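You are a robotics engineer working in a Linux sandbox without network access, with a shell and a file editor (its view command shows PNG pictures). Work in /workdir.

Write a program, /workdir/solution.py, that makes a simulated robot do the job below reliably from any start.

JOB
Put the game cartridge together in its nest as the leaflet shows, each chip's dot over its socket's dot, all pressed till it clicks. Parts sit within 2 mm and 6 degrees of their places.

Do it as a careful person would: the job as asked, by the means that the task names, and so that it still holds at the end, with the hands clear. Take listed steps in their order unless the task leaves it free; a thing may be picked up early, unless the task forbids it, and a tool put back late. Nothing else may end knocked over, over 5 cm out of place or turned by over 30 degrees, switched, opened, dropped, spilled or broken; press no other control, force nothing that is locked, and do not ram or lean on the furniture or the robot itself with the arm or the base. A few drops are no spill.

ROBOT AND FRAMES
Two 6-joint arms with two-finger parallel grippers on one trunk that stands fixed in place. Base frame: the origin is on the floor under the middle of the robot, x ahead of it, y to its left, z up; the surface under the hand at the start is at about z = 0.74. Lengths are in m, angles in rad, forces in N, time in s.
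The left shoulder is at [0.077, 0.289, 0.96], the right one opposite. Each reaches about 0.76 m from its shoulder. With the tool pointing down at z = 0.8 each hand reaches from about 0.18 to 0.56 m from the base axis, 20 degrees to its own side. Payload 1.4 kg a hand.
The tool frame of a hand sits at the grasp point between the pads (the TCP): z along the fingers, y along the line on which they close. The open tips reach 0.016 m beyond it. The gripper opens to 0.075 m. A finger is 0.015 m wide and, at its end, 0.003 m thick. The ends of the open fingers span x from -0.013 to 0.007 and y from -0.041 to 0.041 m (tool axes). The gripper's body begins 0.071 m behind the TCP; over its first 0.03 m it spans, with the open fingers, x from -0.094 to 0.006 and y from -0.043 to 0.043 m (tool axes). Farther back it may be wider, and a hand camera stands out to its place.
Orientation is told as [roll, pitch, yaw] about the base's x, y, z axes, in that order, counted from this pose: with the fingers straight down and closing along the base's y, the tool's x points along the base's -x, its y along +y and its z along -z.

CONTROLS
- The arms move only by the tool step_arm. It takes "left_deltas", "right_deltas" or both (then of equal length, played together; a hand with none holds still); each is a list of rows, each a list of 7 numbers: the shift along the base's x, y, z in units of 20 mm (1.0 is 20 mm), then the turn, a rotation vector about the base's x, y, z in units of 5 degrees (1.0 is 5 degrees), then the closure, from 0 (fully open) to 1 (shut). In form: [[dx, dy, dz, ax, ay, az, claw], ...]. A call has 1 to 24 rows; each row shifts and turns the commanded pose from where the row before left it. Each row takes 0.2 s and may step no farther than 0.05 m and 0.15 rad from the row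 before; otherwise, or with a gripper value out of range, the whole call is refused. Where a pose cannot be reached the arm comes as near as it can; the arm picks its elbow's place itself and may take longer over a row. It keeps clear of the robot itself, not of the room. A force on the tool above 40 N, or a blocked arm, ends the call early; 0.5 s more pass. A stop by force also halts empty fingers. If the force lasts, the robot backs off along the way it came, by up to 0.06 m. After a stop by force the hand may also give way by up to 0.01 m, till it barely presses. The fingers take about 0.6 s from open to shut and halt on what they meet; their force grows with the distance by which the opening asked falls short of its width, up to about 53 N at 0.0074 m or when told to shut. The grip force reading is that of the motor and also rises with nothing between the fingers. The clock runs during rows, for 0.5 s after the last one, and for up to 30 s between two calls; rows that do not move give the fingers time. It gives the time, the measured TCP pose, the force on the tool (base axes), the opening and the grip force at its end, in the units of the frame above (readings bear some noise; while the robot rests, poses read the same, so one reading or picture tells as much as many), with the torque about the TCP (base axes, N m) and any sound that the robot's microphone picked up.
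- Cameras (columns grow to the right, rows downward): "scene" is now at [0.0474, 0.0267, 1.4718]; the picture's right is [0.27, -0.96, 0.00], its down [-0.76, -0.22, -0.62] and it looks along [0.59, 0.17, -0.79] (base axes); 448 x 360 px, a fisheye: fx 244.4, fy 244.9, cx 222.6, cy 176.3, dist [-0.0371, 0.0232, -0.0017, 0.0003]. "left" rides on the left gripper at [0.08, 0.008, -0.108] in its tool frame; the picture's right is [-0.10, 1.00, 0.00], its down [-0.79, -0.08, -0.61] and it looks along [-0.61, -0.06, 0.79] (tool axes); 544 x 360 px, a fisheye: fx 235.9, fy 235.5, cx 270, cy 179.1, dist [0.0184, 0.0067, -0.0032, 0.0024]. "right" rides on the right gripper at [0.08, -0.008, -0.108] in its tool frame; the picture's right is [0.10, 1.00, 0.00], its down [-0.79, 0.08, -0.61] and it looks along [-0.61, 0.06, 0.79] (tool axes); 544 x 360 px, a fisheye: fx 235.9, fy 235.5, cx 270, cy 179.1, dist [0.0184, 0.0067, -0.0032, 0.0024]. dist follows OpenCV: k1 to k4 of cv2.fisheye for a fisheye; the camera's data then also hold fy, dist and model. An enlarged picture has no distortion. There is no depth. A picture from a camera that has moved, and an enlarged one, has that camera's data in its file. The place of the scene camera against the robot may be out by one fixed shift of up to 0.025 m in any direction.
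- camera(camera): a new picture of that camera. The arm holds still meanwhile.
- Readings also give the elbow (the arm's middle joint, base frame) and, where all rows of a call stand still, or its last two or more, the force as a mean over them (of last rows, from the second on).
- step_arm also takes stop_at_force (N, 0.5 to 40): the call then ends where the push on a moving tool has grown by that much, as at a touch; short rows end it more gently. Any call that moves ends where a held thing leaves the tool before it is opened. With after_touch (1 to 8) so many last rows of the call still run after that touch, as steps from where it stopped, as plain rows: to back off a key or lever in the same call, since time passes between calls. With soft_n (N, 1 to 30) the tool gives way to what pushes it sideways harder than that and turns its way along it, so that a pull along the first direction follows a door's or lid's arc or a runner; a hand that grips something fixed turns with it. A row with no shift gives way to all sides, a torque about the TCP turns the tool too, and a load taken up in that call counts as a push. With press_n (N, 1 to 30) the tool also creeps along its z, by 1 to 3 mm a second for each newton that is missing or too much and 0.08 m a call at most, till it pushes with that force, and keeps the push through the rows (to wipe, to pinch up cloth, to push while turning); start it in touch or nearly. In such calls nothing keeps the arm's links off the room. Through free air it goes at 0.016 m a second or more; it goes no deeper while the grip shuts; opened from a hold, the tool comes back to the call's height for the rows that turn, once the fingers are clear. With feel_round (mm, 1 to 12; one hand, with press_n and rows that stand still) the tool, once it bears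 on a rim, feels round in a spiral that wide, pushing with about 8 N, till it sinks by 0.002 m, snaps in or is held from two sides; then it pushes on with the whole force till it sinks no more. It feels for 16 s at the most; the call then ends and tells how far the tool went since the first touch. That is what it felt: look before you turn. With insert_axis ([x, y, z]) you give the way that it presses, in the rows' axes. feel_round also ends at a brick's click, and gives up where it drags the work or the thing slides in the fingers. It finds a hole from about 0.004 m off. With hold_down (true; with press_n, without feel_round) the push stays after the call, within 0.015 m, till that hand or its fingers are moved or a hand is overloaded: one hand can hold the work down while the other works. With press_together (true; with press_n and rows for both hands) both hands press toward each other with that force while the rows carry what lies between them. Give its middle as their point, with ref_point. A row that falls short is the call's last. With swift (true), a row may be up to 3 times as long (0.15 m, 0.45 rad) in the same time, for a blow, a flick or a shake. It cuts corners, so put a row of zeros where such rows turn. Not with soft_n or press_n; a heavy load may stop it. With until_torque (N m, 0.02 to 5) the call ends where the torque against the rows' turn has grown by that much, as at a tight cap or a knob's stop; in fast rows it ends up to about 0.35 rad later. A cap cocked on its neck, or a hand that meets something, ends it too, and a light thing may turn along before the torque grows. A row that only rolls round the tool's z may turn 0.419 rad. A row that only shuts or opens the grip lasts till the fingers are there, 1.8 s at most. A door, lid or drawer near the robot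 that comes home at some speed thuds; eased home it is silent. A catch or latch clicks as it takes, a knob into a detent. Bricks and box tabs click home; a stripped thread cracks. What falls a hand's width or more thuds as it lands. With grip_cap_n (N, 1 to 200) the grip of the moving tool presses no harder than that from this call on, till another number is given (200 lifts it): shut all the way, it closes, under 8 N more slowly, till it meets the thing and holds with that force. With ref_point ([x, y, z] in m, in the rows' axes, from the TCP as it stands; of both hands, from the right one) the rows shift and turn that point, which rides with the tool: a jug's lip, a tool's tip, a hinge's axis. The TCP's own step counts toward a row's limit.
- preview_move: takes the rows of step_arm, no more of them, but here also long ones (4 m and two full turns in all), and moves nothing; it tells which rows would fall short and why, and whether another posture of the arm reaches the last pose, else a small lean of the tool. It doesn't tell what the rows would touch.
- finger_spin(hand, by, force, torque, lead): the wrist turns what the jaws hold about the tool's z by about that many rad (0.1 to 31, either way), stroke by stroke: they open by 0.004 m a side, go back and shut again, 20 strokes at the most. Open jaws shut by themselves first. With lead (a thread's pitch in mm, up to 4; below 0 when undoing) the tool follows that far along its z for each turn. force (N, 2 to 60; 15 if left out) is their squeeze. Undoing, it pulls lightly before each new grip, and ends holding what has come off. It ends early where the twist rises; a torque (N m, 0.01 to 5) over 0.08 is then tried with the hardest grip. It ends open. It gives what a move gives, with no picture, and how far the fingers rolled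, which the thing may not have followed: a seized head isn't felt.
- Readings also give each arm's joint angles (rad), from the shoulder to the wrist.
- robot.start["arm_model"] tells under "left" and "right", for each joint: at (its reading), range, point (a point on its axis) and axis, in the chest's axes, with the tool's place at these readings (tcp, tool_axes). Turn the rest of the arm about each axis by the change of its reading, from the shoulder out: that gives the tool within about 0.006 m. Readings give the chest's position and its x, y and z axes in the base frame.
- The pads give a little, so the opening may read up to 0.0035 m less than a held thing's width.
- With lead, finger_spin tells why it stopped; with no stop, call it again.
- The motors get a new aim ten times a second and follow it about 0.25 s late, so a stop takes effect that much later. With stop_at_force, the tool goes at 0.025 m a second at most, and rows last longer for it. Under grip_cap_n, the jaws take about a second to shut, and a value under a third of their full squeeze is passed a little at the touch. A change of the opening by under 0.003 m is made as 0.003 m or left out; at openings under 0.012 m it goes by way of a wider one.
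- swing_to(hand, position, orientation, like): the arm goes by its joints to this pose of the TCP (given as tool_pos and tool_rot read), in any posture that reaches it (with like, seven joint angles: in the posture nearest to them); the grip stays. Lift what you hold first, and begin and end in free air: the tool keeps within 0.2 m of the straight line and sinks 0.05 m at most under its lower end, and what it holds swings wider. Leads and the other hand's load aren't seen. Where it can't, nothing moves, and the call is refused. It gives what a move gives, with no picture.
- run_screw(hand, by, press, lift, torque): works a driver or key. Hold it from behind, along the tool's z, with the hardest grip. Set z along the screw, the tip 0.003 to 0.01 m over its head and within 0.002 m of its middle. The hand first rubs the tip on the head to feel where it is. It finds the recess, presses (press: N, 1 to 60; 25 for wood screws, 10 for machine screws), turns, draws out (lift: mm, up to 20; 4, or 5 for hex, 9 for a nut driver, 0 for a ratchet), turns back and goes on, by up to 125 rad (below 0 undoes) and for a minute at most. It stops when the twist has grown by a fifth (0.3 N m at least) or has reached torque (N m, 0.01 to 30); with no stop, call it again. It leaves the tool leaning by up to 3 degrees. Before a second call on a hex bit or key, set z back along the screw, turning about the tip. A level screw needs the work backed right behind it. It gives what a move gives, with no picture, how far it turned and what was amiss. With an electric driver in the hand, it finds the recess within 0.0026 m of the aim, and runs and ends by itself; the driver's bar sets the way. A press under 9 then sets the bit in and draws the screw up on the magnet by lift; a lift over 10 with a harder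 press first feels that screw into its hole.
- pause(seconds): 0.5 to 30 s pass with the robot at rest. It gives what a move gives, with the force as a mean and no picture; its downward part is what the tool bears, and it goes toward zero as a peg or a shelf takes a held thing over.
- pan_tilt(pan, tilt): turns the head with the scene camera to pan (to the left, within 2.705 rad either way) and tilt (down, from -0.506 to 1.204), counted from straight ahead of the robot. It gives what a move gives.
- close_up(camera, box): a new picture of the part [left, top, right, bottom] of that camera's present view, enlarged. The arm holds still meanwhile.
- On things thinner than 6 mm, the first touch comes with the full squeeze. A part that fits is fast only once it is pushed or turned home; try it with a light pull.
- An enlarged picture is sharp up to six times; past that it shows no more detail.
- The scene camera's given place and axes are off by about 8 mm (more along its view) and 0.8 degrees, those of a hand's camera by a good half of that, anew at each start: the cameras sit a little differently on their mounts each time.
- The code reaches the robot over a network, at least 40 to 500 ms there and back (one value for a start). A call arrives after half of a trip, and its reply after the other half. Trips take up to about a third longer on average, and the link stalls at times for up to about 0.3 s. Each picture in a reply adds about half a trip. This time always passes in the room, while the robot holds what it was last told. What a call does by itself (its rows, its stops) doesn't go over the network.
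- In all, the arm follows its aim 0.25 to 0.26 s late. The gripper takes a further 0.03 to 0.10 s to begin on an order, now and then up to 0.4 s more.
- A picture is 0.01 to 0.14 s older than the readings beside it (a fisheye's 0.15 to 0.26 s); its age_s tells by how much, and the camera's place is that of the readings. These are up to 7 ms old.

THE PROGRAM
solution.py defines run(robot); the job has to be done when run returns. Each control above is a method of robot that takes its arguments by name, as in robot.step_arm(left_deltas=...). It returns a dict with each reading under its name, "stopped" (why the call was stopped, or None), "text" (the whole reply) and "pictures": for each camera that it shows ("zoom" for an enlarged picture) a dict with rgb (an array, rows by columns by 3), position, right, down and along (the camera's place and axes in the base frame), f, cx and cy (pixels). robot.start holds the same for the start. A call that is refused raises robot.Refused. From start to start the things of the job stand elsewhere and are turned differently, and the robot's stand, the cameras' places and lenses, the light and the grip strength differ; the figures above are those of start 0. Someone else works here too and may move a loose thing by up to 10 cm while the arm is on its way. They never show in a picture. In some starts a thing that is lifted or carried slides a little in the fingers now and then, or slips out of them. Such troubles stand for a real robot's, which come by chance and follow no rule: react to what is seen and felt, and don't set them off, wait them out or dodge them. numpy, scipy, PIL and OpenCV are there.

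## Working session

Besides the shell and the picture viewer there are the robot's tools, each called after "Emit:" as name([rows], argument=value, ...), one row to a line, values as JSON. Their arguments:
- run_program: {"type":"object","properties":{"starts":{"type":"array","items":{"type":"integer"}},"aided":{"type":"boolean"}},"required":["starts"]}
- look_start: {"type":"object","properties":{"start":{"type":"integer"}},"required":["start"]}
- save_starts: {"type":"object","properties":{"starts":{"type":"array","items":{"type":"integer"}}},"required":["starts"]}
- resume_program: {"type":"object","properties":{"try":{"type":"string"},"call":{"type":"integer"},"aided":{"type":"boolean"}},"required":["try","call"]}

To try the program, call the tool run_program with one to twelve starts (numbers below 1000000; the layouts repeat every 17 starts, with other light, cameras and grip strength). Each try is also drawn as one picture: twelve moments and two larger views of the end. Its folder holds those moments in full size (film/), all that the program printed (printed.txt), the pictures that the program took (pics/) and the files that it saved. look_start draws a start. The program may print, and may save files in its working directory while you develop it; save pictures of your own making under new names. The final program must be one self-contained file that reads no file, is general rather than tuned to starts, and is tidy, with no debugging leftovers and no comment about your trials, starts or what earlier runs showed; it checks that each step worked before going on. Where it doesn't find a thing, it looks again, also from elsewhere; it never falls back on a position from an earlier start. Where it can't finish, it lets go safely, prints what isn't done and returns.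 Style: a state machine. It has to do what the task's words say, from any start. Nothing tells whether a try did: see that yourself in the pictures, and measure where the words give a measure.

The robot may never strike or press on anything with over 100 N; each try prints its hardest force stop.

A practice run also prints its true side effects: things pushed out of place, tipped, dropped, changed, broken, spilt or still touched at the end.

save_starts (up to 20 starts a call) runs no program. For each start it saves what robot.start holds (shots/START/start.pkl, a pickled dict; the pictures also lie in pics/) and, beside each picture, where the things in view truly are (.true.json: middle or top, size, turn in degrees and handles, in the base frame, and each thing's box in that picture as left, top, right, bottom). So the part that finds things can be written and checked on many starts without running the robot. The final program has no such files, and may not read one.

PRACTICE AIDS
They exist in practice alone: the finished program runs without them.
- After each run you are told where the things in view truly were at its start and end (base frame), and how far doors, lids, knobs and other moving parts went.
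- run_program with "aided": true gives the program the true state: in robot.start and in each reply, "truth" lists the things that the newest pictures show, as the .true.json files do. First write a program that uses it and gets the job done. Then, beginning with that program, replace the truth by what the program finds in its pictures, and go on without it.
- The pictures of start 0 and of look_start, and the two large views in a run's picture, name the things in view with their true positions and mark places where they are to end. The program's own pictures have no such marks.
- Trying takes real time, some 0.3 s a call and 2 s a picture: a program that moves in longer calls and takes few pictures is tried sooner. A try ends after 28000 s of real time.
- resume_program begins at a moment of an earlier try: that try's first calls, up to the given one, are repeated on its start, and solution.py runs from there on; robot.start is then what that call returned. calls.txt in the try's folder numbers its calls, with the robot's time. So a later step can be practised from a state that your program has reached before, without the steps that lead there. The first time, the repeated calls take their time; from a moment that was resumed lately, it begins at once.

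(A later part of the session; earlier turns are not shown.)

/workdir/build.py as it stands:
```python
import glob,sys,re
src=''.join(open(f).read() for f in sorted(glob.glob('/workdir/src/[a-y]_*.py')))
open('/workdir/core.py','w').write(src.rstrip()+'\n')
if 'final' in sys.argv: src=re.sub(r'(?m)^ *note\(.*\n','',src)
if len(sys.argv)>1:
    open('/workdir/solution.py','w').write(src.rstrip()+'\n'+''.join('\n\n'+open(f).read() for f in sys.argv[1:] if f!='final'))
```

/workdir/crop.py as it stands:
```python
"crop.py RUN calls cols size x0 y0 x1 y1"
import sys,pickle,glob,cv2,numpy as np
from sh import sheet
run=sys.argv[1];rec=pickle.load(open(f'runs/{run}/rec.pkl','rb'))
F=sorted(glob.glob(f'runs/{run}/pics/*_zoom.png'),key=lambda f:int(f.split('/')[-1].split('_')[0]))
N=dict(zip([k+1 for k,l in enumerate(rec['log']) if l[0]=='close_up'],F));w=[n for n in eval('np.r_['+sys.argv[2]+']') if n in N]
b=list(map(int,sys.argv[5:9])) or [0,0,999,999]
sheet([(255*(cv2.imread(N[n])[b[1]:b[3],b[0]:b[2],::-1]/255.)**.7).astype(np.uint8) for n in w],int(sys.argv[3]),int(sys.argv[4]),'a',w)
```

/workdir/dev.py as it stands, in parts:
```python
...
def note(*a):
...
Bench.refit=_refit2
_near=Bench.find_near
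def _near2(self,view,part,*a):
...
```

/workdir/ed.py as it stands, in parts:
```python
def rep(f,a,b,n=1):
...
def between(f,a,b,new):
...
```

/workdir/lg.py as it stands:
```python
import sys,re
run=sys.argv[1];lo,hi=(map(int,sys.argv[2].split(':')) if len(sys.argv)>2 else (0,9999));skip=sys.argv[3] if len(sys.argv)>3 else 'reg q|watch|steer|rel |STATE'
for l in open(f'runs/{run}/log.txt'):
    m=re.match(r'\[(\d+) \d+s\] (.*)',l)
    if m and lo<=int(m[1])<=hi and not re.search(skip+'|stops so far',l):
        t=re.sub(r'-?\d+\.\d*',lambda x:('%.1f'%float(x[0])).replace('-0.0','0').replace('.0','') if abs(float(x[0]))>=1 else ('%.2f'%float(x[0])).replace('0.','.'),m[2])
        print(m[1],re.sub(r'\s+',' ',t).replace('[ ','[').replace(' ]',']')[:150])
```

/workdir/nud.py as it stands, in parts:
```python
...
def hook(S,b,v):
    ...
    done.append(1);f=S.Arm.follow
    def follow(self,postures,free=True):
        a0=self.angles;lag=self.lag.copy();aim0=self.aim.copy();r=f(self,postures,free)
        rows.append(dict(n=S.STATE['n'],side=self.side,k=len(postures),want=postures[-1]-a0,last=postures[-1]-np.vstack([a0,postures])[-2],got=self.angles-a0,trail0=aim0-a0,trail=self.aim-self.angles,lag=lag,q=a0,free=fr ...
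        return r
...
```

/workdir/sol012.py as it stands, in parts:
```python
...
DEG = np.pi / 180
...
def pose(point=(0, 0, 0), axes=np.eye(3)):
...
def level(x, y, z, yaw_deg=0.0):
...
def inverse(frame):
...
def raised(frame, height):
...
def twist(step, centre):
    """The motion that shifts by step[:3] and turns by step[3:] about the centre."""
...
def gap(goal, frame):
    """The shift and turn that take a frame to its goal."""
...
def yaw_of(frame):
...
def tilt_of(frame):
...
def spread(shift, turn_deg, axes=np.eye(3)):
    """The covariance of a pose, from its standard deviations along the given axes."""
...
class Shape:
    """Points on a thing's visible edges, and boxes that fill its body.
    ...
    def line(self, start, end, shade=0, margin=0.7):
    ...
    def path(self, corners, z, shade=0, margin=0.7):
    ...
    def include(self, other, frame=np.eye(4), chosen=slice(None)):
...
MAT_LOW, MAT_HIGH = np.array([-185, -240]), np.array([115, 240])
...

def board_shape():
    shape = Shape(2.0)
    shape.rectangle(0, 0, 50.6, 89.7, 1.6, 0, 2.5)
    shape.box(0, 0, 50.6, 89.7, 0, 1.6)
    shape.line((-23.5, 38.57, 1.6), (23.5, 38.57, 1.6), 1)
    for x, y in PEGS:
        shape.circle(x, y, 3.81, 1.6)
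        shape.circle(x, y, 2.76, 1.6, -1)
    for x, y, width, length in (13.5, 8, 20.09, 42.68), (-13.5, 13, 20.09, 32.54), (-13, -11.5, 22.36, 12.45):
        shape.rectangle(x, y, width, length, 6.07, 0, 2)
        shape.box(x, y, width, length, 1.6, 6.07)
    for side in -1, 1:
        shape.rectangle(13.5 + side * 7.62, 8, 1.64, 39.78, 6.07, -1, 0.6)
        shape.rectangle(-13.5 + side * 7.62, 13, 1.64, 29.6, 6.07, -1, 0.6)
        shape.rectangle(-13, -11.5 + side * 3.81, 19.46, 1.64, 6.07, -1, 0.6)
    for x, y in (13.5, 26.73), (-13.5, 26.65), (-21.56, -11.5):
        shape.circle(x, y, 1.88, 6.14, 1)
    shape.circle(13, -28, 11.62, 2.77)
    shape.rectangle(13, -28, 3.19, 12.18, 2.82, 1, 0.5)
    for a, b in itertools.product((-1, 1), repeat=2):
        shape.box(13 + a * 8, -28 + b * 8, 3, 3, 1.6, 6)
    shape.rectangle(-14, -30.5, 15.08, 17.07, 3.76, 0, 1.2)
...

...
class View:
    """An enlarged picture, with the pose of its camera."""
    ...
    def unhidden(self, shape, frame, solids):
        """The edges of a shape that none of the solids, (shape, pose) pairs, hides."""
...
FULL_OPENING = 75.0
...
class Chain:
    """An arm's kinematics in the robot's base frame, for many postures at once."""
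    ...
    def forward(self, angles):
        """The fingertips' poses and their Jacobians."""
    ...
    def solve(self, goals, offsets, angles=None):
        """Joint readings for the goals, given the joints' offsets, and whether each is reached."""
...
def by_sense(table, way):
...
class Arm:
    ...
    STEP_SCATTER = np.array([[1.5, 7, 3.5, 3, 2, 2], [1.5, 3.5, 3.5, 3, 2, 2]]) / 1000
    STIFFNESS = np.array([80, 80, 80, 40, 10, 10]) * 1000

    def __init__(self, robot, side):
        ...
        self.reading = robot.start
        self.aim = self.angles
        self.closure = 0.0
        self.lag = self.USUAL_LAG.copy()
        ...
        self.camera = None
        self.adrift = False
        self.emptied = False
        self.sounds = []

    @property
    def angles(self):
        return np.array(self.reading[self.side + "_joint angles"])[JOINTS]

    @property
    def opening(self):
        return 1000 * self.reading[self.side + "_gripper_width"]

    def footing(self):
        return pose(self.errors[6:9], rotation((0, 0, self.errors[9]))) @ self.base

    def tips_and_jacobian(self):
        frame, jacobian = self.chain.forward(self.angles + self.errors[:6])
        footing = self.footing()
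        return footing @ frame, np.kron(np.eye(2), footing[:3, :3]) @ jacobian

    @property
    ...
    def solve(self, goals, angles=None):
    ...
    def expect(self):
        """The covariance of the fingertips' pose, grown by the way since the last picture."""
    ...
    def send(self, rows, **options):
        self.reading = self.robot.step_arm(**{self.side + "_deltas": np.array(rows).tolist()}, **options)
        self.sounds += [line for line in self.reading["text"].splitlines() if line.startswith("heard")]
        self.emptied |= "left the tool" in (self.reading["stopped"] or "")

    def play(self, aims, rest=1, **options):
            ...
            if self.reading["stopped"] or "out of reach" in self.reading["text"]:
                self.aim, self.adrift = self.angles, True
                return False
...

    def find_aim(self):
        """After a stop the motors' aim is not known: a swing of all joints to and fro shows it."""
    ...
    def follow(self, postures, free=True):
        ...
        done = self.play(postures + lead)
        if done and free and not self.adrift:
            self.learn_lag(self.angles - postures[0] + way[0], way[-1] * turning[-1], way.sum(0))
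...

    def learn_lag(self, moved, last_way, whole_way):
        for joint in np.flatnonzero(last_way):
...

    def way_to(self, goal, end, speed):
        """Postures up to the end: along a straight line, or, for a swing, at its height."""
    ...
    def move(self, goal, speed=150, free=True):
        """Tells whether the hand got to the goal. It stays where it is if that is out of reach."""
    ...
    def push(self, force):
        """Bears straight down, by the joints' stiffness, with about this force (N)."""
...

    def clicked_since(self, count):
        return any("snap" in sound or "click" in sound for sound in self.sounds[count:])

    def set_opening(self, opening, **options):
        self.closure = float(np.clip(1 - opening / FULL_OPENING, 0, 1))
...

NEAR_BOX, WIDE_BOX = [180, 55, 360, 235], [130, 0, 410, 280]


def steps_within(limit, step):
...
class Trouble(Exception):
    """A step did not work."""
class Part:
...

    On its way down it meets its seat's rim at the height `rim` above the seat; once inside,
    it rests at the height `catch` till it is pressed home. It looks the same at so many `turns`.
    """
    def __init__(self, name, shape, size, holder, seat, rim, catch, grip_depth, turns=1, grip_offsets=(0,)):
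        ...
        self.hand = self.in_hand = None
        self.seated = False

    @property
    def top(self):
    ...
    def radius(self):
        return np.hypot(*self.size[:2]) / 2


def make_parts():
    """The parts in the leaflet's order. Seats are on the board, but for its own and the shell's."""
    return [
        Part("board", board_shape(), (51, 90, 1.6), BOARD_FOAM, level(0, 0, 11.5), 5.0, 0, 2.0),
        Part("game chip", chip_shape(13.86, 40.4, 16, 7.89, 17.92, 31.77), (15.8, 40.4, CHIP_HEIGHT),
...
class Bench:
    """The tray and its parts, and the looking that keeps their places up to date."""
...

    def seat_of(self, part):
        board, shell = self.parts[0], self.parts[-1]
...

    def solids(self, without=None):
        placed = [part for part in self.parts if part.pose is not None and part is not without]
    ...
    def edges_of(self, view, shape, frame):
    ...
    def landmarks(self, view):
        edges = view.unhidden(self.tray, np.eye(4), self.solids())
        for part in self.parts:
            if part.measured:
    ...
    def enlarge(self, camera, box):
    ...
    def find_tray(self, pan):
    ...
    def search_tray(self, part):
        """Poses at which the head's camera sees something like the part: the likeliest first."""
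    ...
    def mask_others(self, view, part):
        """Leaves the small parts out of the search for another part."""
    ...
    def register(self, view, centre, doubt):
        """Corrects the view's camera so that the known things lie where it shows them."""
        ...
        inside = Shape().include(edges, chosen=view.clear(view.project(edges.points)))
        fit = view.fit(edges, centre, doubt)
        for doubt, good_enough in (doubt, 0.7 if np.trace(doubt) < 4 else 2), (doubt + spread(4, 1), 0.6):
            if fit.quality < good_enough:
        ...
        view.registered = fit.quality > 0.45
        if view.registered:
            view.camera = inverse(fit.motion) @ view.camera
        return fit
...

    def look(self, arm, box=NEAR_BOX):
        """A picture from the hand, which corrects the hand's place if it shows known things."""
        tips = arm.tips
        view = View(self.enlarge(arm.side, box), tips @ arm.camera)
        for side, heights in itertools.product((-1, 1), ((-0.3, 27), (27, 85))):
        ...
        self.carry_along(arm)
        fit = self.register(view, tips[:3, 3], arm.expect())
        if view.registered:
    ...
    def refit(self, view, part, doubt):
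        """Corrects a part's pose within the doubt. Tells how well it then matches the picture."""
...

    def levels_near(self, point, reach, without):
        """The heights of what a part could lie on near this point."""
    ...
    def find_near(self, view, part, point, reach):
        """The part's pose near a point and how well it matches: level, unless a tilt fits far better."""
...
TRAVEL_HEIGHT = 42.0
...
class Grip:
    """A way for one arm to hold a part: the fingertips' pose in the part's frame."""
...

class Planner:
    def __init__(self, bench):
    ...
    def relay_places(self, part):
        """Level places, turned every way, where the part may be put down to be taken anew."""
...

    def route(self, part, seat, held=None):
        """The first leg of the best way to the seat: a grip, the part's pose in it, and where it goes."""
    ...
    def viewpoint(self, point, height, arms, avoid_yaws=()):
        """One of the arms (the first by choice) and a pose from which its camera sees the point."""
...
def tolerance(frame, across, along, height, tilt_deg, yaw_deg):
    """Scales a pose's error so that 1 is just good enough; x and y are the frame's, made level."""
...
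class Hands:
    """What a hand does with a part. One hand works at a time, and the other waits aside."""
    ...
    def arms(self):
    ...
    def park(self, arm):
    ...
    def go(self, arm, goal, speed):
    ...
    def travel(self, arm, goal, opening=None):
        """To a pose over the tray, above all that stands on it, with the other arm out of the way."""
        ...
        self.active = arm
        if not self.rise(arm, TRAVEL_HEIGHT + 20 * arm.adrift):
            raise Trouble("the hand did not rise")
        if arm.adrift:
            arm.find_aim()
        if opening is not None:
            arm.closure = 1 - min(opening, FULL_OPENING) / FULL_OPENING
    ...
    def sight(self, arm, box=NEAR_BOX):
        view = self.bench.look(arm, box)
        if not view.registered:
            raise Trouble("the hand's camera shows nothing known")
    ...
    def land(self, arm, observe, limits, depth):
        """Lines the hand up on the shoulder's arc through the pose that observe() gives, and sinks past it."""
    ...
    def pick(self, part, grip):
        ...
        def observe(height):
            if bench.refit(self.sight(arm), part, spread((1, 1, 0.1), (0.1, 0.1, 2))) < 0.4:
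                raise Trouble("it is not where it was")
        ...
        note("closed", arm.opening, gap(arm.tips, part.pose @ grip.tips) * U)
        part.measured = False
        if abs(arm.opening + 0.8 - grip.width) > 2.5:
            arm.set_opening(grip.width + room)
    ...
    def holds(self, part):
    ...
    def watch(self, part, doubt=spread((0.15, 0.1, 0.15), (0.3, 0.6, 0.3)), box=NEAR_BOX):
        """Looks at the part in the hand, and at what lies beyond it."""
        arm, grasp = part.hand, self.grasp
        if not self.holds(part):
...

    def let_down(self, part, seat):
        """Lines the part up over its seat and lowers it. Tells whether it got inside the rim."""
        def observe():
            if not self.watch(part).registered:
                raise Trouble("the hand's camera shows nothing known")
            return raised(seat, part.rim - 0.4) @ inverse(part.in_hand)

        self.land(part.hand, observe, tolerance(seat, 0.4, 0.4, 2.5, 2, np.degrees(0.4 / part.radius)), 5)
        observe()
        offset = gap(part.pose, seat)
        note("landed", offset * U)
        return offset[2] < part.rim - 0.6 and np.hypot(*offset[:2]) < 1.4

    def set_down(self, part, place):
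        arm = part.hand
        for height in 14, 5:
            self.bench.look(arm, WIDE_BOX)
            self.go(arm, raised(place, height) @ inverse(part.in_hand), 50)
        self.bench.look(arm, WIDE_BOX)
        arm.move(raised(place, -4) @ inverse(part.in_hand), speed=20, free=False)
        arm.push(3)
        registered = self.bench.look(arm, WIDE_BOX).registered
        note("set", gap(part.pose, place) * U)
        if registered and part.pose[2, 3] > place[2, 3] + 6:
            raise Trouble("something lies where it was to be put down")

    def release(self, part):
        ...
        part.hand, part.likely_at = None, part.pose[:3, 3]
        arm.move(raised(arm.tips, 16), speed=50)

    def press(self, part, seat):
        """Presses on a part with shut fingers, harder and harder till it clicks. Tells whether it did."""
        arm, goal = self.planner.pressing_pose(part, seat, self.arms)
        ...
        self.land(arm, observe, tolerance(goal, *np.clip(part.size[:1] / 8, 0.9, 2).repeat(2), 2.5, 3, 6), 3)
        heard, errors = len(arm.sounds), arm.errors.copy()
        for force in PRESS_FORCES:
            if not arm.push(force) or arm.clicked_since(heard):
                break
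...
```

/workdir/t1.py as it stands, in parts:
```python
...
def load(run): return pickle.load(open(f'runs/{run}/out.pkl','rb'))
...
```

```bash
cd /workdir && python3 - <<'E'
import pickle,numpy as np
f=lambda v:' '.join('%4.0f'%(x*1000) if np.isfinite(x) else '    ' for x in v)
UL=np.array([[-7, -26, -11, -14, -11, -11], [7, 17, 9, 7, 11, 10]]) / 1000
for run,side in ('0','right'),('4','right'),('6','left'):
  print(run,side);R=[r for r in pickle.load(open(f'/tmp/nud_012_start{run}.pkl','rb')) if r['side']==side and r['free']]
  ex=np.array([np.where((np.abs(r['got'])>0.008)&(np.abs(r['last'])>1e-3)&(r['got']*r['last']>0),r['trail']-np.where(r['last']>0,UL[1],UL[0]),np.nan) for r in R]);n=np.array([r['n'] for r in R])
  import warnings;warnings.simplefilter('ignore')
  for a in range(0,500,20):
    m=(n>=a)&(n<a+20)
    if m.sum()>2: print(a,f(np.nanmedian(ex[m],0)),'  q',np.array([r['q'] for r in R])[m][-1].round(1))
E
```

```text
0 right
0   -3   12  -15   10    1   -3   q [0.7 0.9 0.9 1.3 1.6 0.7]
80   -8    5  -10    8  -14  -10   q [0.4 0.8 1.4 1.  1.5 0.4]
100         1   -4    3        -9   q [0.7 1.  1.1 1.  1.5 0.7]
120   -5    2   -3  -12   -3   -7   q [0.4 0.5 2.2 0.4 1.3 1.9]
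140   -2   13    5   -7   -2   -5   q [ 0.9  1.1  1.   1.2  1.6 -0.7]
160        23        29        -9   q [ 0.9  1.1  1.   1.2  1.6 -0.7]
180   -4   20  -19   22   -5   -8   q [ 0.9  0.3  1.9  1.   1.6 -0.7]
240   -8    9  -14   11  -14  -12   q [0.3 0.7 1.8 0.7 1.5 0. ]
260  -11   10  -17   15   -3  -14   q [ 0.7  0.9  1.3  1.   1.5 -0.3]
280                  20  -12  -14   q [ 0.7  0.9  1.3  1.   1.5 -0.3]
300   -4    9  -21   23   -0  -12   q [ 0.8  0.9  1.3  0.9  1.5 -0.8]
320        14  -26   27   -7  -13   q [ 0.8  0.9  1.4  0.9  1.5 -0.8]
340        23        32  -10   -8   q [ 0.8  0.9  1.4  0.9  1.6 -0.8]
360   -8   18  -21   24   -4  -10   q [ 0.7  0.3  2.1  0.8  1.6 -0.9]
380   -3   -8    7  -10   -1   -8   q [0.3 0.3 2.4 0.5 1.5 1.8]
400   -6   13  -14   18       -10   q [ 0.8  0.8  1.5  0.8  1.5 -0.7]
420        13  -22   21   -5  -14   q [ 0.8  0.8  1.5  0.8  1.5 -0.8]
440   -6   18  -17   14   -9  -10   q [ 1.1  0.7  1.4  1.2  1.6 -0.5]
4 right
0   -2    9    9   -2    0   -2   q [0.3 0.9 0.9 1.3 1.5 1.9]
40    0    6   -2    3   -1    2   q [0.6 0.8 1.4 0.9 1.6 0.1]
60   -0    1   -2    2    4    1   q [ 0.5  1.2  0.8  1.1  1.6 -1. ]
80    2   -6   10   -3    1    2   q [ 0.5  1.2  0.7  1.3  1.6 -1. ]
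100    0    5   10   -4    1    2   q [0.2 1.1 0.9 0.9 1.6 0.2]
120   -7   -1   -1    0    2   -3   q [0.4 1.2 0.8 1.  1.6 0.5]
140   -0   -0   12   -3   -4   -3   q [0.1 0.8 1.5 0.9 1.6 1.7]
160   -4    0    8   -3    2   -2   q [ 0.6  1.1  0.8  1.1  1.6 -1. ]
180        -6    6    1        -0   q [ 0.6  1.1  0.9  1.1  1.6 -0.9]
200         0   -0    3    3   -1   q [ 0.6  1.1  0.8  1.2  1.6 -1. ]
220    3    5   -2    3   -1   -0   q [0.2 0.9 1.4 1.  1.5 0.3]
240   -4    1    8   -1   -1   -0   q [0.3 0.9 1.4 0.8 1.4 1.9]
260   -3    0    8   -8    1   -1   q [0.3 0.9 1.2 0.9 1.6 1.8]
280   -1   -1    6    1   -2    0   q [ 0.1  1.1  0.9  1.2  1.6 -0.1]
300    1   -1   -0    2    1    4   q [ 0.5  1.   1.1  1.   1.6 -1.6]
320    3    1   -5   10    3    7   q [ 0.2  0.5  1.8  0.8  1.7 -1.8]
340   -4   -0   10   -8   -3   -2   q [ 0.5  1.   1.1  1.   1.5 -1.1]
360         3        -0    3    5   q [ 0.5  1.   1.1  1.   1.5 -1. ]
380   -1    0    3    5    0    2   q [ 0.5  1.   1.1  1.   1.6 -1. ]
400    4   -3    5   -0    0    4   q [0.7 0.9 1.3 1.  1.5 1.5]
420        -2   15   -2   -0    6   q [ 0.5  1.3  0.6  1.3  1.6 -1. ]
440    4   -4   -5    6    3    5   q [ 0.5  1.2  0.7  1.2  1.6 -1. ]
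460   -3   -0    3    9         2   q [ 0.5  1.   0.8  1.4  1.6 -1. ]
6 left
0    5    2    0    3         2   q [0.2 0.8 1.3 1.  1.6 0.2]
20   -5    6   -3    2    5   -1   q [ 0.7  0.9  1.3  0.9  1.6 -0.9]
40    5   -2    2    0         0   q [ 0.7  0.8  1.1  1.3  1.6 -0.9]
140   -7    6   12    1    3   -1   q [0.8 1.  1.1 1.1 1.6 1.8]
160   -1   -3    4   -0    3   -2   q [ 0.7  0.8  1.6  0.8  1.6 -0.9]
180   -5    0   -2    4    2   -2   q [ 0.7  0.7  1.5  0.9  1.6 -0.9]
200    1   -2    7   -4    2    1   q [0.9 1.  1.1 1.1 1.6 0.9]
220   -2   -4    9   -1    4    1   q [ 0.7  0.8  1.4  0.9  1.6 -0.9]
240        -2    3   -0   -4    3   q [ 0.7  0.9  1.4  0.9  1.6 -0.9]
260   -6   -2    7   -2    4   -3   q [ 0.7  0.8  1.2  1.2  1.6 -0.9]
380   -5   -1    5   -0   -4    2   q [-0.   1.1  1.1  1.3  1.5 -0.1]
400   -2   -1    1    5   -4    3   q [0.4 0.6 1.9 0.5 1.3 2. ]
420   -3   -1    1    4  -12   -1   q [0.4 0.6 1.9 0.5 1.3 2. ]
440   -2    0    2    6    0    7   q [0.5 0.7 1.6 0.8 1.6 1.8]
```

```bash
cd /workdir && cat > off.py <<'E'
import pickle,numpy as np,sol012 as S
np.set_printoptions(precision=1,suppress=True,linewidth=200)
UL=np.array([[-7, -26, -11, -14, -11, -11], [7, 17, 9, 7, 11, 10]]) / 1000
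for run in '0','4','6':
 st=pickle.load(open(f'runs/012_start{run}/rec.pkl','rb'))['start']
 for side in 'left','right':
  ch=S.Chain(st,side);R=[r for r in pickle.load(open(f'/tmp/nud_012_start{run}.pkl','rb')) if r['side']==side and r['free'] and r['ok'] and not(run=='0' and side=='left' and r['n']<31)]
  A=[];b=[];js=[]
  for r in R:
    ok=(np.abs(r['got'])>0.008)&(np.abs(r['last'])>1e-3)&(r['got']*r['last']>0)
    F,J=ch.forward(r['q']+r['got']);M=np.eye(6);M[3:,3:]=F[:3,:3];M[:3,3:]=np.cross(F[:3,:3].T,16*F[:3,2]).T
    H=np.linalg.solve(J,M);e=r['trail']-np.where(r['last']>0,UL[1],UL[0])
    A+=list(H[ok]);b+=list(e[ok]);js+=list(np.flatnonzero(ok))
  A,b,js=np.array(A),np.array(b),np.array(js);x=np.linalg.lstsq(A,b,rcond=None)[0];res=b-A@x
  print(run,side,len(b),'dp',x[:3],'dr',x[3:]*1000,'rms before',np.array([np.sqrt((b[js==j]**2).mean()) for j in range(6)])*1000,'after',np.array([np.sqrt((res[js==j]**2).mean()) for j in range(6)])*1000, 'rot0',np.array(st[side+'_tool_rot'])*1000)
E
python3 off.py
```

```text
0 left 157 dp [ 0.8 -1.   2. ] dr [1.2 6.6 3.4] rms before [ 2.4  9.  18.4 17.5  4.9  4. ] after [2.9 5.3 7.  4.4 2.3 3.3] rot0 [-10.   3.  -9.]
0 right 340 dp [ 1.9 -0.4  0.3] dr [-10.3   5.6  -4.7] rms before [ 6.  14.1 17.4 17.8  7.6 10.5] after [2.6 6.3 5.2 4.5 3.7 3.3] rot0 [2. 2. 8.]
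4 left 45 dp [-0.6  0.2 -0.2] dr [ 1.6  2.2 -2.8] rms before [ 4.5  9.6 13.2  9.3  6.   4.6] after [4.6 7.9 8.1 6.4 4.7 5.6] rot0 [ 4. 22. 12.]
4 right 428 dp [-0.6 -0.2  0. ] dr [-1.4  1.8  0.6] rms before [3.5 5.1 8.5 6.3 2.4 3.4] after [3.5 5.3 7.1 5.6 2.1 3.2] rot0 [10.  0.  6.]
6 left 263 dp [0.4 1.3 0.2] dr [-1.3 -0.2 -3.5] rms before [4.6 5.2 6.3 4.4 4.7 3.1] after [4.2 4.6 4.6 3.7 4.5 3. ] rot0 [ 7. -3. -5.]
6 right 249 dp [ 0.4 -0.2  0.9] dr [-1.9 -0.6  0.8] rms before [2.  5.2 7.3 8.4 2.7 2.6] after [1.5 5.3 6.3 5.  2.3 2.5] rot0 [ 3. 19. -7.]
```

```bash
cd /workdir && python3 lg.py 010_start6 395:440 'reg q|watch|steer' | cut -c1-120 | head -30; ls runs/010_start6; grep -o "tin shield middle [^;]*" runs/010_start6/*.txt | head; python3 crop.py 010_start6 400:421 6 260 150 200 400 450
```

```text
396 rel [-.81 1.5 4.2 .20 -.17 .18]
398 rel [-.25 .18 4.2 -.27 -.63 -.79]
400 rel [.10 .21 4.1 -.23 -.67 -.39]
402 rel [1.9 4.1 3.3 .69 -.78 .21]
404 rel [2.2 4.3 4.7 .81 -.91 .23]
406 rel [-1.9 -1.9 2.7 -.44 .23 1.8]
408 rel [-.12 -.07 4.8 -.21 -.41 .35]
410 rel [1.8 3.9 4 .80 -.70 .19]
415 bore 34 [.20, -.10, 28.3]
419 STATE inspect tin shield
420 rest 1 [.06 .02 1.7 -.08 .59 .48] False
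420 STATE press tin shield
432 TEXT heard: snap
432 bore 20 [-1.3, -.40, 18]
435 STATE inspect tin shield
436 rest 1 [.03 -.27 .78 .99 .02 1.1] True
436 STATE next_part tin shield
436 STATE locate front shell
calls.txt
film
film.png
joints.pkl
log.txt
pics
printed.txt
rec.pkl
solution.py
```

View /workdir/v/a.png

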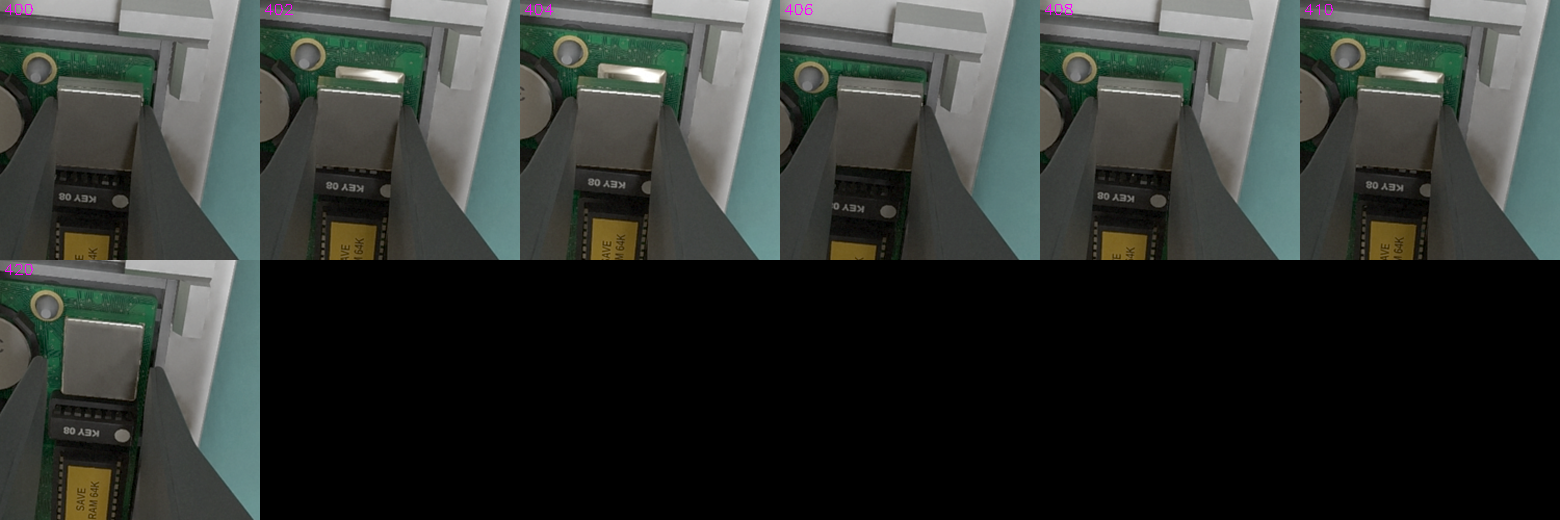

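```bash
cd /workdir && python3 lg.py 012_start4 33:56 'STATE' | cut -c1-120; python3 replay.py 012_start4 38,40,42,44,47,54 3 400 > /dev/null
```

```text
33  reg q .00 0 [.00 .00 .00 -.00 -.00 -.00] sd [1 1 1.2]
33 watch .92 603 [-.57 -.05 -.03 -.15 -.32 .02]
35  reg q .00 0 [.00 .00 .00 -.00 -.00 -.00] sd [1.4 1.5 1.7]
35 watch .92 603 [.02 .00 -.04 -.06 .02 -.01]
39  reg q .72 54 [-2 -8.9 15.1 -2 -.94 .01] sd [9 9.2 10]
39 watch .84 603 [.03 .00 -.07 -.17 .07 -.04]
40  reg q .43 715 [2.3 5.9 -8.3 5.5 .22 .69] sd [1.3 6.3 1.7]
42  reg q .36 425 [-2.6 9.3 .06 2.2 -.23 .03] sd [1.7 6.4 2.1]
44  reg q .39 453 [-1.9 7.5 -4.5 3.2 -.51 .12] sd [1.9 6.5 2.4]
47  reg q .31 499 [-1.5 3.3 -.53 .96 -1.1 -.24] sd [2.2 6.5 2.7]
47 set [3 -5.2 18.8 -.99 -1.4 .10]
54  reg q .83 922 [2.8 2.3 .26 .51 -.32 -.25] sd [3.4 3.6 3.2]
55  reg q .93 778 [-.40 -.55 -.72 .01 .05 .12] sd [.90 .90 .90]
55 tilted .90 .91 .50 [-113.8 .65 .31]
55 seek 12 .90 [-113.7 .68 .00 -60 .02]
55 route right 51 30 -.00 True [.00 .00 11.5] 90
```

View /workdir/v/a.png

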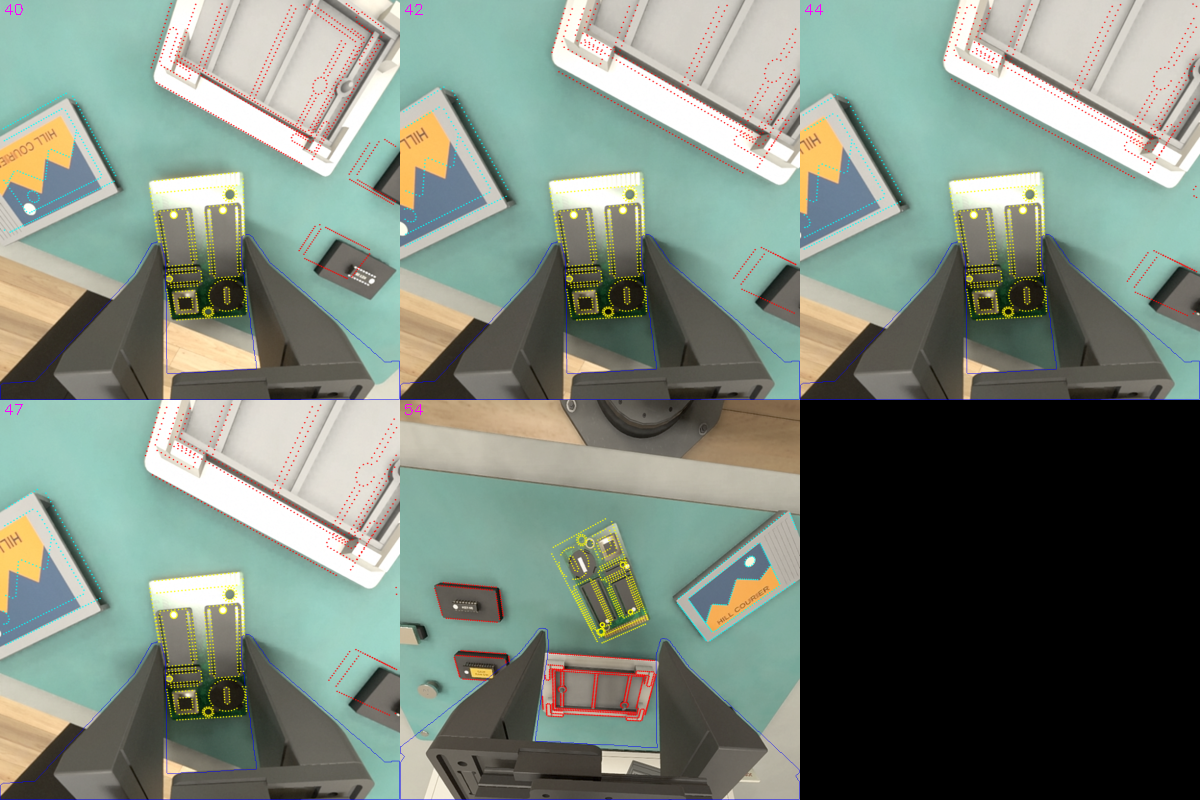

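```bash
cd /workdir && cat ed.py && cat > e1.py <<'E'
from ed import *
# ---- shapes
rep('b','''def board_shape():''','''def mat_shape(eye):
    """The mat's free edges. From outside, the tray's dark side shows beyond them."""
    shape = Shape(4.0)
    (near, right), (far, left) = MAT_LOW + 0.8, MAT_HIGH - 0.8
    for start, end, outside in (((far, left), (near, left), eye[1] > left), ((near, left), (near, right), eye[0] < near),
                                ((near, right), (far, right), eye[1] < right)):
        shape.path([start, end], 0, int(outside), 10)
    return shape


def board_shape():''')
# ---- arm
rep('d','''    STIFFNESS =''','''    LAG_SCATTER = np.array([3, 6, 6, 5, 3, 3]) / 1000
    STIFFNESS =''')
rep('d','''        self.aim = self.angles
        self.closure''','''        self.aim, self.aim_doubt = self.angles, spread(3, 0.7)
        self.closure''')
rep('d','''        self.adrift = False
        self.emptied = False
        self.sounds = []
''','''        self.emptied = False
        self.snaps = self.pops = 0
''')
rep('d','''        self.sounds += [line for line in self.reading["text"].splitlines() if line.startswith("heard")]
''','''        heard = " ".join(line for line in self.reading["text"].splitlines() if line.startswith("heard"))
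        self.snaps += heard.count("snap") + heard.count("click")
        self.pops += heard.count("pop")
''')
rep('d','''self.aim, self.adrift = self.angles, True''','''self.aim, self.aim_doubt, self.lag = self.angles, spread(8, 1.5), self.USUAL_LAG.copy()''')
between('d','    def find_aim(self):','    def follow(','')
rep('d','if done and free and not self.adrift:','if done and free:')
between('d','    def learn_lag(','    def way_to(','''    def learn_aim(self, turned, last_way):
        """The motors' true aim is not told. The joints that turned show it by how far they trail."""
        frame, jacobian = self.chain.forward(self.angles)
        effect = np.linalg.pinv(jacobian)
        effect[:, 3:] = effect[:, 3:] @ frame[:3, :3]
        shared = self.aim_doubt @ effect[turned].T
        gain = shared @ np.linalg.inv(effect[turned] @ shared + np.diag(self.LAG_SCATTER[turned] ** 2))
        surprise = self.aim - self.angles - by_sense(self.lag, last_way)
        self.aim = self.aim - effect @ gain @ surprise[turned]
        self.aim_doubt += spread(0.05, 0.01) - gain @ shared.T

    def learn_lag(self, moved, last_way, whole_way):
        self.learn_aim((np.abs(moved) > 0.006) & (moved * last_way > 0), last_way)
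        for joint in np.flatnonzero(last_way):
            sense = int(last_way[joint] > 0)
            if abs(moved[joint]) > 0.003:
                surprise = np.clip((self.aim - self.angles)[joint] - self.lag[sense, joint], -0.015, 0.015)
                self.lag[:, joint] += 0.1 * surprise
                self.lag[sense, joint] += 0.2 * surprise
            elif abs(whole_way[joint]) > 0.99 * self.LEAST_STEP[sense, joint]:
                self.lag[sense, joint] += 0.002 * np.sign(last_way[joint])
        self.lag = np.clip(self.lag, self.USUAL_LAG - 0.018, self.USUAL_LAG + 0.018)

''')
between('d','    def clicked_since(','    def set_opening(','')
# ---- bench
rep('e','''    On its way down it meets its seat's rim at the height `rim` above the seat; once inside,
    it rests at the height `catch` till it is pressed home. It looks the same at so many `turns`.''',
'''    On its way down it meets its seat's rim at the height `rim` above the seat; once inside, it is
    let go at the height `catch`, and then pressed home. It looks the same at so many `turns`.''')
rep('e','''        self.seated = False

''','''        self.clicked = self.seated = False

''')
rep('e','level(0, 0, 11.5), 5.0, 0, 2.0)','level(0, 0, 11.5), 5.0, 3.0, 2.0)')
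between('e','    def seat_of(','    def solids(','''    @property
    def snaps(self):
        return sum(arm.snaps for arm in self.arms)

    @property
    def pops(self):
        return sum(arm.pops for arm in self.arms)

    def seat_of(self, part):
        """The part's place in the cartridge; of several like turns, the one nearest to how it lies."""
        board, shell = self.parts[0], self.parts[-1]
        seat = part.seat if part in (board, shell) else board.pose @ part.seat
        return max((seat @ level(0, 0, 0, 360 * k / part.turns) for k in range(part.turns)),
                   key=lambda turned: turned[:3, 0] @ part.pose[:3, 0])

''')
rep('e','''        edges = view.unhidden(self.tray, np.eye(4), self.solids())
        for part in self.parts:''','''        edges = view.unhidden(mat_shape(view.camera[:3, 3]).include(self.tray), np.eye(4), self.solids())
        for part in self.parts:''')
between('e','        fit = view.fit(edges, centre, doubt)\n        for doubt, good','        if view.registered:\n            view.camera','''        fit, rich = view.fit(edges, centre, doubt), len(inside.points) > 80
        for slack, good_enough in (0, 0.7 if np.trace(doubt) < 4 else 2), (4, 0.6 * rich), (12, 0.55 * rich):
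            if fit.quality < good_enough:
                wider = doubt + spread(slack, slack / 4)
                reach, rise, yaw = np.sqrt([wider[0, 0] + wider[1, 1], wider[2, 2], wider[5, 5]])
                guesses = [twist(np.array([0, 0, z, 0, 0, a]), centre)
                           for z in steps_within(2 * rise, 5) for a in steps_within(2 * yaw, 0.03)]
                for guess in view.search(inside, guesses, 6 + 3 * reach, 1.0 if reach < 10 else 1.5):
                    other = view.fit(edges, centre, wider, guess, (14, 10, 7, 5, 4, 3, 2, 2))
                    fit = other if other.matched > fit.matched else fit
        view.registered = fit.quality > 0.45 and (rich or np.trace(doubt) < UNSURE)
''')
rep('e','''NEAR_BOX, WIDE_BOX = [180, 55, 360, 235], [130, 0, 410, 280]
''','''NEAR_BOX, WIDE_BOX = [180, 55, 360, 235], [130, 0, 410, 280]
UNSURE = 6.0 ** 2
''')
rep('e','''        tips = arm.tips
        view = View(self.enlarge(arm.side, box)''','''        doubt = arm.expect()
        if box is NEAR_BOX and np.trace(doubt) > UNSURE:
            self.look(arm, WIDE_BOX)
            doubt = arm.expect()
        tips = arm.tips
        view = View(self.enlarge(arm.side, box)''')
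rep('e','self.register(view, tips[:3, 3], arm.expect())','self.register(view, tips[:3, 3], doubt)')
rep('e','''    def levels_near(''','''    def lies_in_seat(self, view, part):
        """Whether the part lies inside its seat's rim. If so, its pose is corrected."""
        seat, before = self.seat_of(part), part.pose
        play = 0.1 if part.clicked else 0.3
        fits = []
        for height in 0, part.catch, part.rim:
            part.pose = raised(seat, height)
            edges = self.edges_of(view, part.shape, part.pose)
            fits.append((view.fit(edges, part.top, spread((play, play, 1.5), (1, 1, 1))), part.pose))
        best, start = max(fits, key=lambda entry: entry[0].quality)
        turns = [twist(np.r_[0, 0, 0, 0, 0, yaw * DEG], part.top) for yaw in range(-15, 16, 5)]
        for guess in [] if part.clicked else view.search(edges, turns, 9, 0.6):
            other = view.fit(edges, part.top, spread((5, 5, 1), (3, 3, 8)), guess)
            if other.quality > best.quality + 0.15:
                best, start = other, part.pose
        offset = gap(best.motion @ start, seat)
        note("rest", best.quality, offset * U, part.clicked)
        inside = (best.quality > 0.45 and np.hypot(*offset[:2]) < 1.3 and offset[2] < part.rim
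                  and np.hypot(*offset[3:5]) < 7 * DEG and (abs(offset[5]) < 5 * DEG or part.is_round))
        part.pose = best.motion @ start if inside else before
        return inside

    def levels_near(''')
rep('e','''        return np.hypot(*self.size[:2]) / 2
''','''        return np.hypot(*self.size[:2]) / 2

    @property
    def is_round(self):
        return self.turns > 4
''')
# ---- planner
rep('f','''    def route(self''','''    def resting_place(self, part, held):
        """A free place that the hand can bring the part to."""
        costs, poses = self.costs(part, [held], self.relay_places(part))
        if not np.isfinite(costs.min()):
            raise Trouble("there is no free place in reach")
        return poses[0, costs.argmin()]

    def route(self''')
# ---- skills
rep('g','''        if not self.rise(arm, TRAVEL_HEIGHT + 20 * arm.adrift):
            raise Trouble("the hand did not rise")
        if arm.adrift:
            arm.find_aim()
''','''        if not (self.rise(arm) and self.rise(arm)):
            raise Trouble("the hand did not rise")
''')
rep('g','bench.refit(self.sight(arm), part','bench.refit(self.sight(arm, WIDE_BOX), part')
rep('g','part.measured = False\n        if abs','part.measured = part.clicked = False\n        if abs')
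rep('g',', box=NEAR_BOX):\n        """Looks at the part in the hand','):\n        """Looks at the part in the hand')
rep('g','view = self.bench.look(arm, box)\n        axes','view = self.bench.look(arm)\n        axes')
between('g','    def let_down(','    def set_down(','''    def let_down(self, part, seat):
        """Lines the part up over its seat and lowers it. Tells whether it got inside the rim."""
        def observe():
            if not self.watch(part).registered:
                raise Trouble("the hand's camera shows nothing known")
            return raised(seat, part.rim - 0.4) @ inverse(part.in_hand)

        arm, snaps = part.hand, self.bench.snaps
        self.land(arm, observe, tolerance(seat, 0.4, 0.4, 2.5, 2, 10 if part.is_round else 23 / part.radius), 5)
        observe()
        part.clicked = self.bench.snaps > snaps

        # The picture tells the part's distance only roughly: it may lie elsewhere on its line of sight.
        offset, ray = gap(part.pose, seat)[:3], part.top - (arm.tips @ arm.camera)[:3, 3]
        to_catch, to_rim = ((height - offset[2]) * ray / ray[2] for height in (part.catch, part.rim))
        against_inside = to_catch[2] ** 2 + (np.hypot(*(offset + to_catch)[:2]) / 0.7) ** 2
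        against_rim = to_rim[2] ** 2 + (max(0, 1 - np.hypot(*(offset + to_rim)[:2])) / 0.4) ** 2 + 2
        note("landed", gap(part.pose, seat) * U, against_inside, against_rim)
        if part.clicked or against_inside < min(against_rim, 9):
            return True
        if part.radius < 40 and abs(to_rim[2]) < 4:
            self.grasp.in_hand = inverse(arm.tips) @ pose(0.6 * to_rim) @ part.pose
        return False

''')
rep('g','heard, errors = len(arm.sounds), arm.errors.copy()','snaps, errors = arm.snaps, arm.errors.copy()')
rep('g','if not arm.push(force) or arm.clicked_since(heard):','if not arm.push(force) or arm.snaps > snaps:')
rep('g','''        arm.move(raised(arm.tips, 16), speed=50)
        return arm.clicked_since(heard)''','''        arm.move(raised(arm.tips, 16), speed=50)
        part.clicked |= arm.snaps > snaps''')
rep('g','harder and harder till it clicks. Tells whether it did."""','harder and harder till it clicks."""')
E
python3 e1.py && cat > src/h_job.py <<'E'
# ---------------------------------------------------------------- the job

SETBACKS_PER_PART = 10


class Job:
    """The state machine: each state does one step, checks it and returns the next state."""

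    def __init__(self, robot):
        self.robot = robot
        self.bench = Bench(robot)
        self.planner = Planner(self.bench)
        self.hands = Hands(self.bench, self.planner)
        self.part = None
        self.grip = self.place = self.to_seat = None
        self.setbacks = self.presses = self.rechecks = 0
        self.looked_from, self.candidates = [], []

    def run(self):
        state = self.survey
        while state:
            note("STATE", state.__name__, self.part and self.part.name)
            try:
                state = state()
            except (Trouble, self.robot.Refused, np.linalg.LinAlgError) as trouble:
                state = self.recover(trouble)

    def survey(self):
        """Finds the tray, and the front shell, which may lie anywhere on it."""
        for arm in self.bench.arms:
            self.hands.park(arm)
        if not any(self.bench.find_tray(pan) for pan in (0.0, 0.3, -0.3)):
            raise Trouble("the tray is not in sight")
        shell = self.bench.parts[-1]
        for place in self.bench.search_tray(shell)[:1]:
            shell.pose, shell.likely_at = place, place[:3, 3]
        return self.calibrate

    def calibrate(self):
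        """Each hand measures its camera's mount and looks at the nest."""
        for arm in self.bench.arms[::-1]:
            yaws = []
            while arm.camera is None or not self.bench.look(arm, WIDE_BOX).registered:
                if len(yaws) == 3:
                    raise Trouble(f"the {arm.side} hand's camera can't be matched to the tray")
                frame = self.planner.viewpoint((0, 0, 10), 90, [arm], yaws)[1]
                yaws.append(yaw_of(frame))
                self.hands.travel(arm, frame, FULL_OPENING)
                self.bench.calibrate(arm)
        return self.next_part

    def next_part(self):
        """Takes the next part of the leaflet. If one has popped out again, all are pressed once more."""
        parts = self.bench.parts
        fitted = [part for part in parts if part.clicked]
        if self.bench.snaps - self.bench.pops < len(fitted) and all(part.seated for part in fitted):
            self.rechecks += 1
            for part in parts[-1:] if parts[-1].clicked else fitted:
                part.seated = False
        self.part = next((part for part in parts if not part.seated), None)
        self.setbacks, self.presses, self.looked_from, self.candidates = 0, 0, [], []
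        return self.locate if self.part and self.rechecks < 3 else self.withdraw

    def locate(self):
        """Looks closely where the part is likely to be."""
        part, bench = self.part, self.bench
        if part.likely_at is None:
            return self.search
        part.measured = False
        arm, frame = self.planner.viewpoint(part.likely_at, 70, self.hands.arms, self.looked_from)
        self.looked_from.append(yaw_of(frame))
        self.hands.travel(arm, frame, FULL_OPENING)
        view = self.hands.sight(arm)
        bench.mask_others(view, part)
        for reach in 12, 55:
            place, quality = bench.find_near(view, part, part.likely_at, reach)
            note("seek", reach, quality, place is not None and np.r_[place[:3, 3], yaw_of(place), tilt_of(place)])
            if quality > 0.62:
                part.pose, part.likely_at = place, place[:3, 3]
                self.looked_from, self.candidates = [], []
                near_seat = np.hypot(*gap(place, bench.seat_of(part))[:2]) < 5
                if near_seat and self.presses < 2 and bench.lies_in_seat(view, part):
                    return self.press
                return self.plan
        if len(self.looked_from) % 2 == 0:
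            part.likely_at = None
        raise Trouble("it is not where it was expected")

    def search(self):
        """Looks over the whole tray with the head's camera."""
        self.part.pose = None
        if not self.candidates:
            if self.hands.active:
                self.hands.park(self.hands.active)
            self.candidates = self.bench.search_tray(self.part)[:2]
        if not self.candidates:
            raise Trouble("it is nowhere on the tray")
        self.part.likely_at, self.looked_from = self.candidates.pop(0)[:3, 3], []
        return self.locate

    def plan(self):
        """Chooses the arm and the grip, and whether the part must be put down on its way."""
        part = self.part
        seat = raised(self.bench.seat_of(part), part.catch)
        self.grip, turned, self.place, self.to_seat = self.planner.route(part, seat, grip_on(part))
        if self.to_seat:
            self.place = raised(self.place, -part.catch)
        note("route", self.grip.arm.side, self.grip.width, yaw_of(turned @ self.grip.tips), np.degrees(np.arcsin(-self.grip.tips[2, 0])), self.to_seat, self.place[:3, 3], yaw_of(self.place @ self.grip.tips))
        if part.hand:
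            return self.carry
        part.pose, part.measured = turned, True
        return self.pick

    def pick(self):
        self.hands.pick(self.part, self.grip)
        return self.carry

    def carry(self):
        part = self.part
        self.hands.travel(part.hand, raised(self.place, 25) @ inverse(part.in_hand))
        self.hands.watch(part)
        return self.insert if self.to_seat else self.set_down

    def set_down(self):
        """Puts the part down, so that it can be taken with another grip."""
        self.hands.set_down(self.part, self.place)
        self.hands.release(self.part)
        return self.locate

    def insert(self):
        part, hands = self.part, self.hands
        hands.go(part.hand, raised(self.place, part.rim + 12) @ inverse(part.in_hand), 60)
        for attempt in range(4):
            if attempt:
                hands.go(part.hand, raised(part.hand.tips, 12), 40)
            if hands.let_down(part, self.place):
                break
        hands.release(part)
        self.presses = 0
        return self.inspect

    def inspect(self):
        """Measures how the part lies in its seat. All but the board must have clicked."""
        part, bench = self.part, self.bench
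        part.measured = False
        if not bench.lies_in_seat(self.hands.sight(self.hands.active), part):
            raise Trouble("it is not in its seat")
        seat = bench.seat_of(part)
        if part.clicked:
            part.pose = seat
        elif part is bench.parts[0] and part.pose[2, 3] < seat[2, 3] + 1:
            part.pose = level(*part.pose[:2, 3], seat[2, 3], yaw_of(part.pose))
        elif self.presses < 2:
            return self.press
        else:
            raise Trouble("it does not go home")
        part.measured = part.seated = True
        return self.next_part

    def press(self):
        self.presses += 1
        self.hands.press(self.part, self.bench.seat_of(self.part))
        return self.inspect

    def recover(self, trouble):
        """Decides how to go on after a step has failed."""
        note("TROUBLE", trouble)
        part = self.part
        self.setbacks += 1
        if part and part.hand and not self.hands.holds(part):
            part.likely_at = part.hand.tips[:3, 3] * (1, 1, 0)
            part.hand = part.pose = None
        if self.setbacks <= SETBACKS_PER_PART:
            return self.survey if part is None else self.plan if part.hand else self.locate
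        if self.setbacks == SETBACKS_PER_PART + 1:
            print(f"Giving up on {'the ' + part.name if part else 'the job'}: {trouble}.")
            return self.put_away if part and part.hand else self.withdraw
        return self.withdraw if self.setbacks == SETBACKS_PER_PART + 2 else self.report

    def put_away(self):
        """Lays down a part that could not be fitted."""
        part = self.part
        place = self.planner.resting_place(part, grip_on(part))
        self.hands.travel(part.hand, raised(place, 25) @ inverse(part.in_hand))
        self.hands.set_down(part, place)
        return self.withdraw

    def withdraw(self):
        if self.part and self.part.hand:
            self.hands.release(self.part)
        if self.hands.active:
            self.hands.park(self.hands.active)
        return self.report

    def report(self):
        missing = [part.name for part in self.bench.parts if not part.seated]
        print("Not in place: " + ", ".join(missing) + "." if missing else "The cartridge is together.")


def run(robot):
    Job(robot).run()
E
python3 - <<'E'
from ed import *
rep('f','''class Planner:''','''def grip_on(part):
    """The grip that the part is held with, if it is."""
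    return part.hand and Grip(part.hand, inverse(part.in_hand), part.hand.opening)


class Planner:''')
rep('dev.py','''_near=Bench''','''_seat=Bench.lies_in_seat
def _seat2(self,view,*a):
    q=_seat(self,view,*a)
    if STATE['draw']: STATE['draw'](self,view)
    return q
Bench.lies_in_seat=_seat2
_near=Bench''')
E
python3 build.py dev.py && python3 replay.py 012_start6 1:30 | tail -12 | cut -c1-150
```

```text
def rep(f,a,b,n=1):
    f=f if '/' in f or f.endswith('.py') else [x for x in __import__('glob').glob('/workdir/src/'+f+'_*.py')][0]
    s=open(f).read();assert s.count(a)>=1,('missing',f,a[:60]);assert n==0 or s.count(a)==n,('count',s.count(a),a[:60]);open(f,'w').write(s.replace(a,b))
def between(f,a,b,new):
    f=f if '/' in f or f.endswith('.py') else [x for x in __import__('glob').glob('/workdir/src/'+f+'_*.py')][0]
    s=open(f).read();i=s.index(a);j=s.index(b,i) if b else len(s);open(f,'w').write(s[:i]+new+s[j:])
[8 12s] mount 0.9
[9 12s]   reg q 0.87 1027 [ 8.23  8.94 -1.6  -0.97  1.67  4.11] sd [24.1 23.4 16.5]
[13 24s] mount 0.76
[14 24s]   reg q 0.85 1061 [ 5.59 17.03  1.94 -1.86 -2.15  0.88] sd [23.3 22.7 12.9]
[14 24s] STATE next_part None
[14 24s] STATE locate board
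[16 28s]   reg q 0.72 428 [-1.27 -2.87  0.99  0.15 -0.1  -0.15] sd [2.8 1.9 1.4]
[16 28s] seek 12 0.85 [  35.    139.72   12.   -179.92    0.  ]
[16 28s] STATE plan board
[16 28s] route left 51.0 90.08 -0.0 True [ 0.   0.  11.5] -90.0
[16 28s] STATE pick board
diverged 17 step_arm close_up
```

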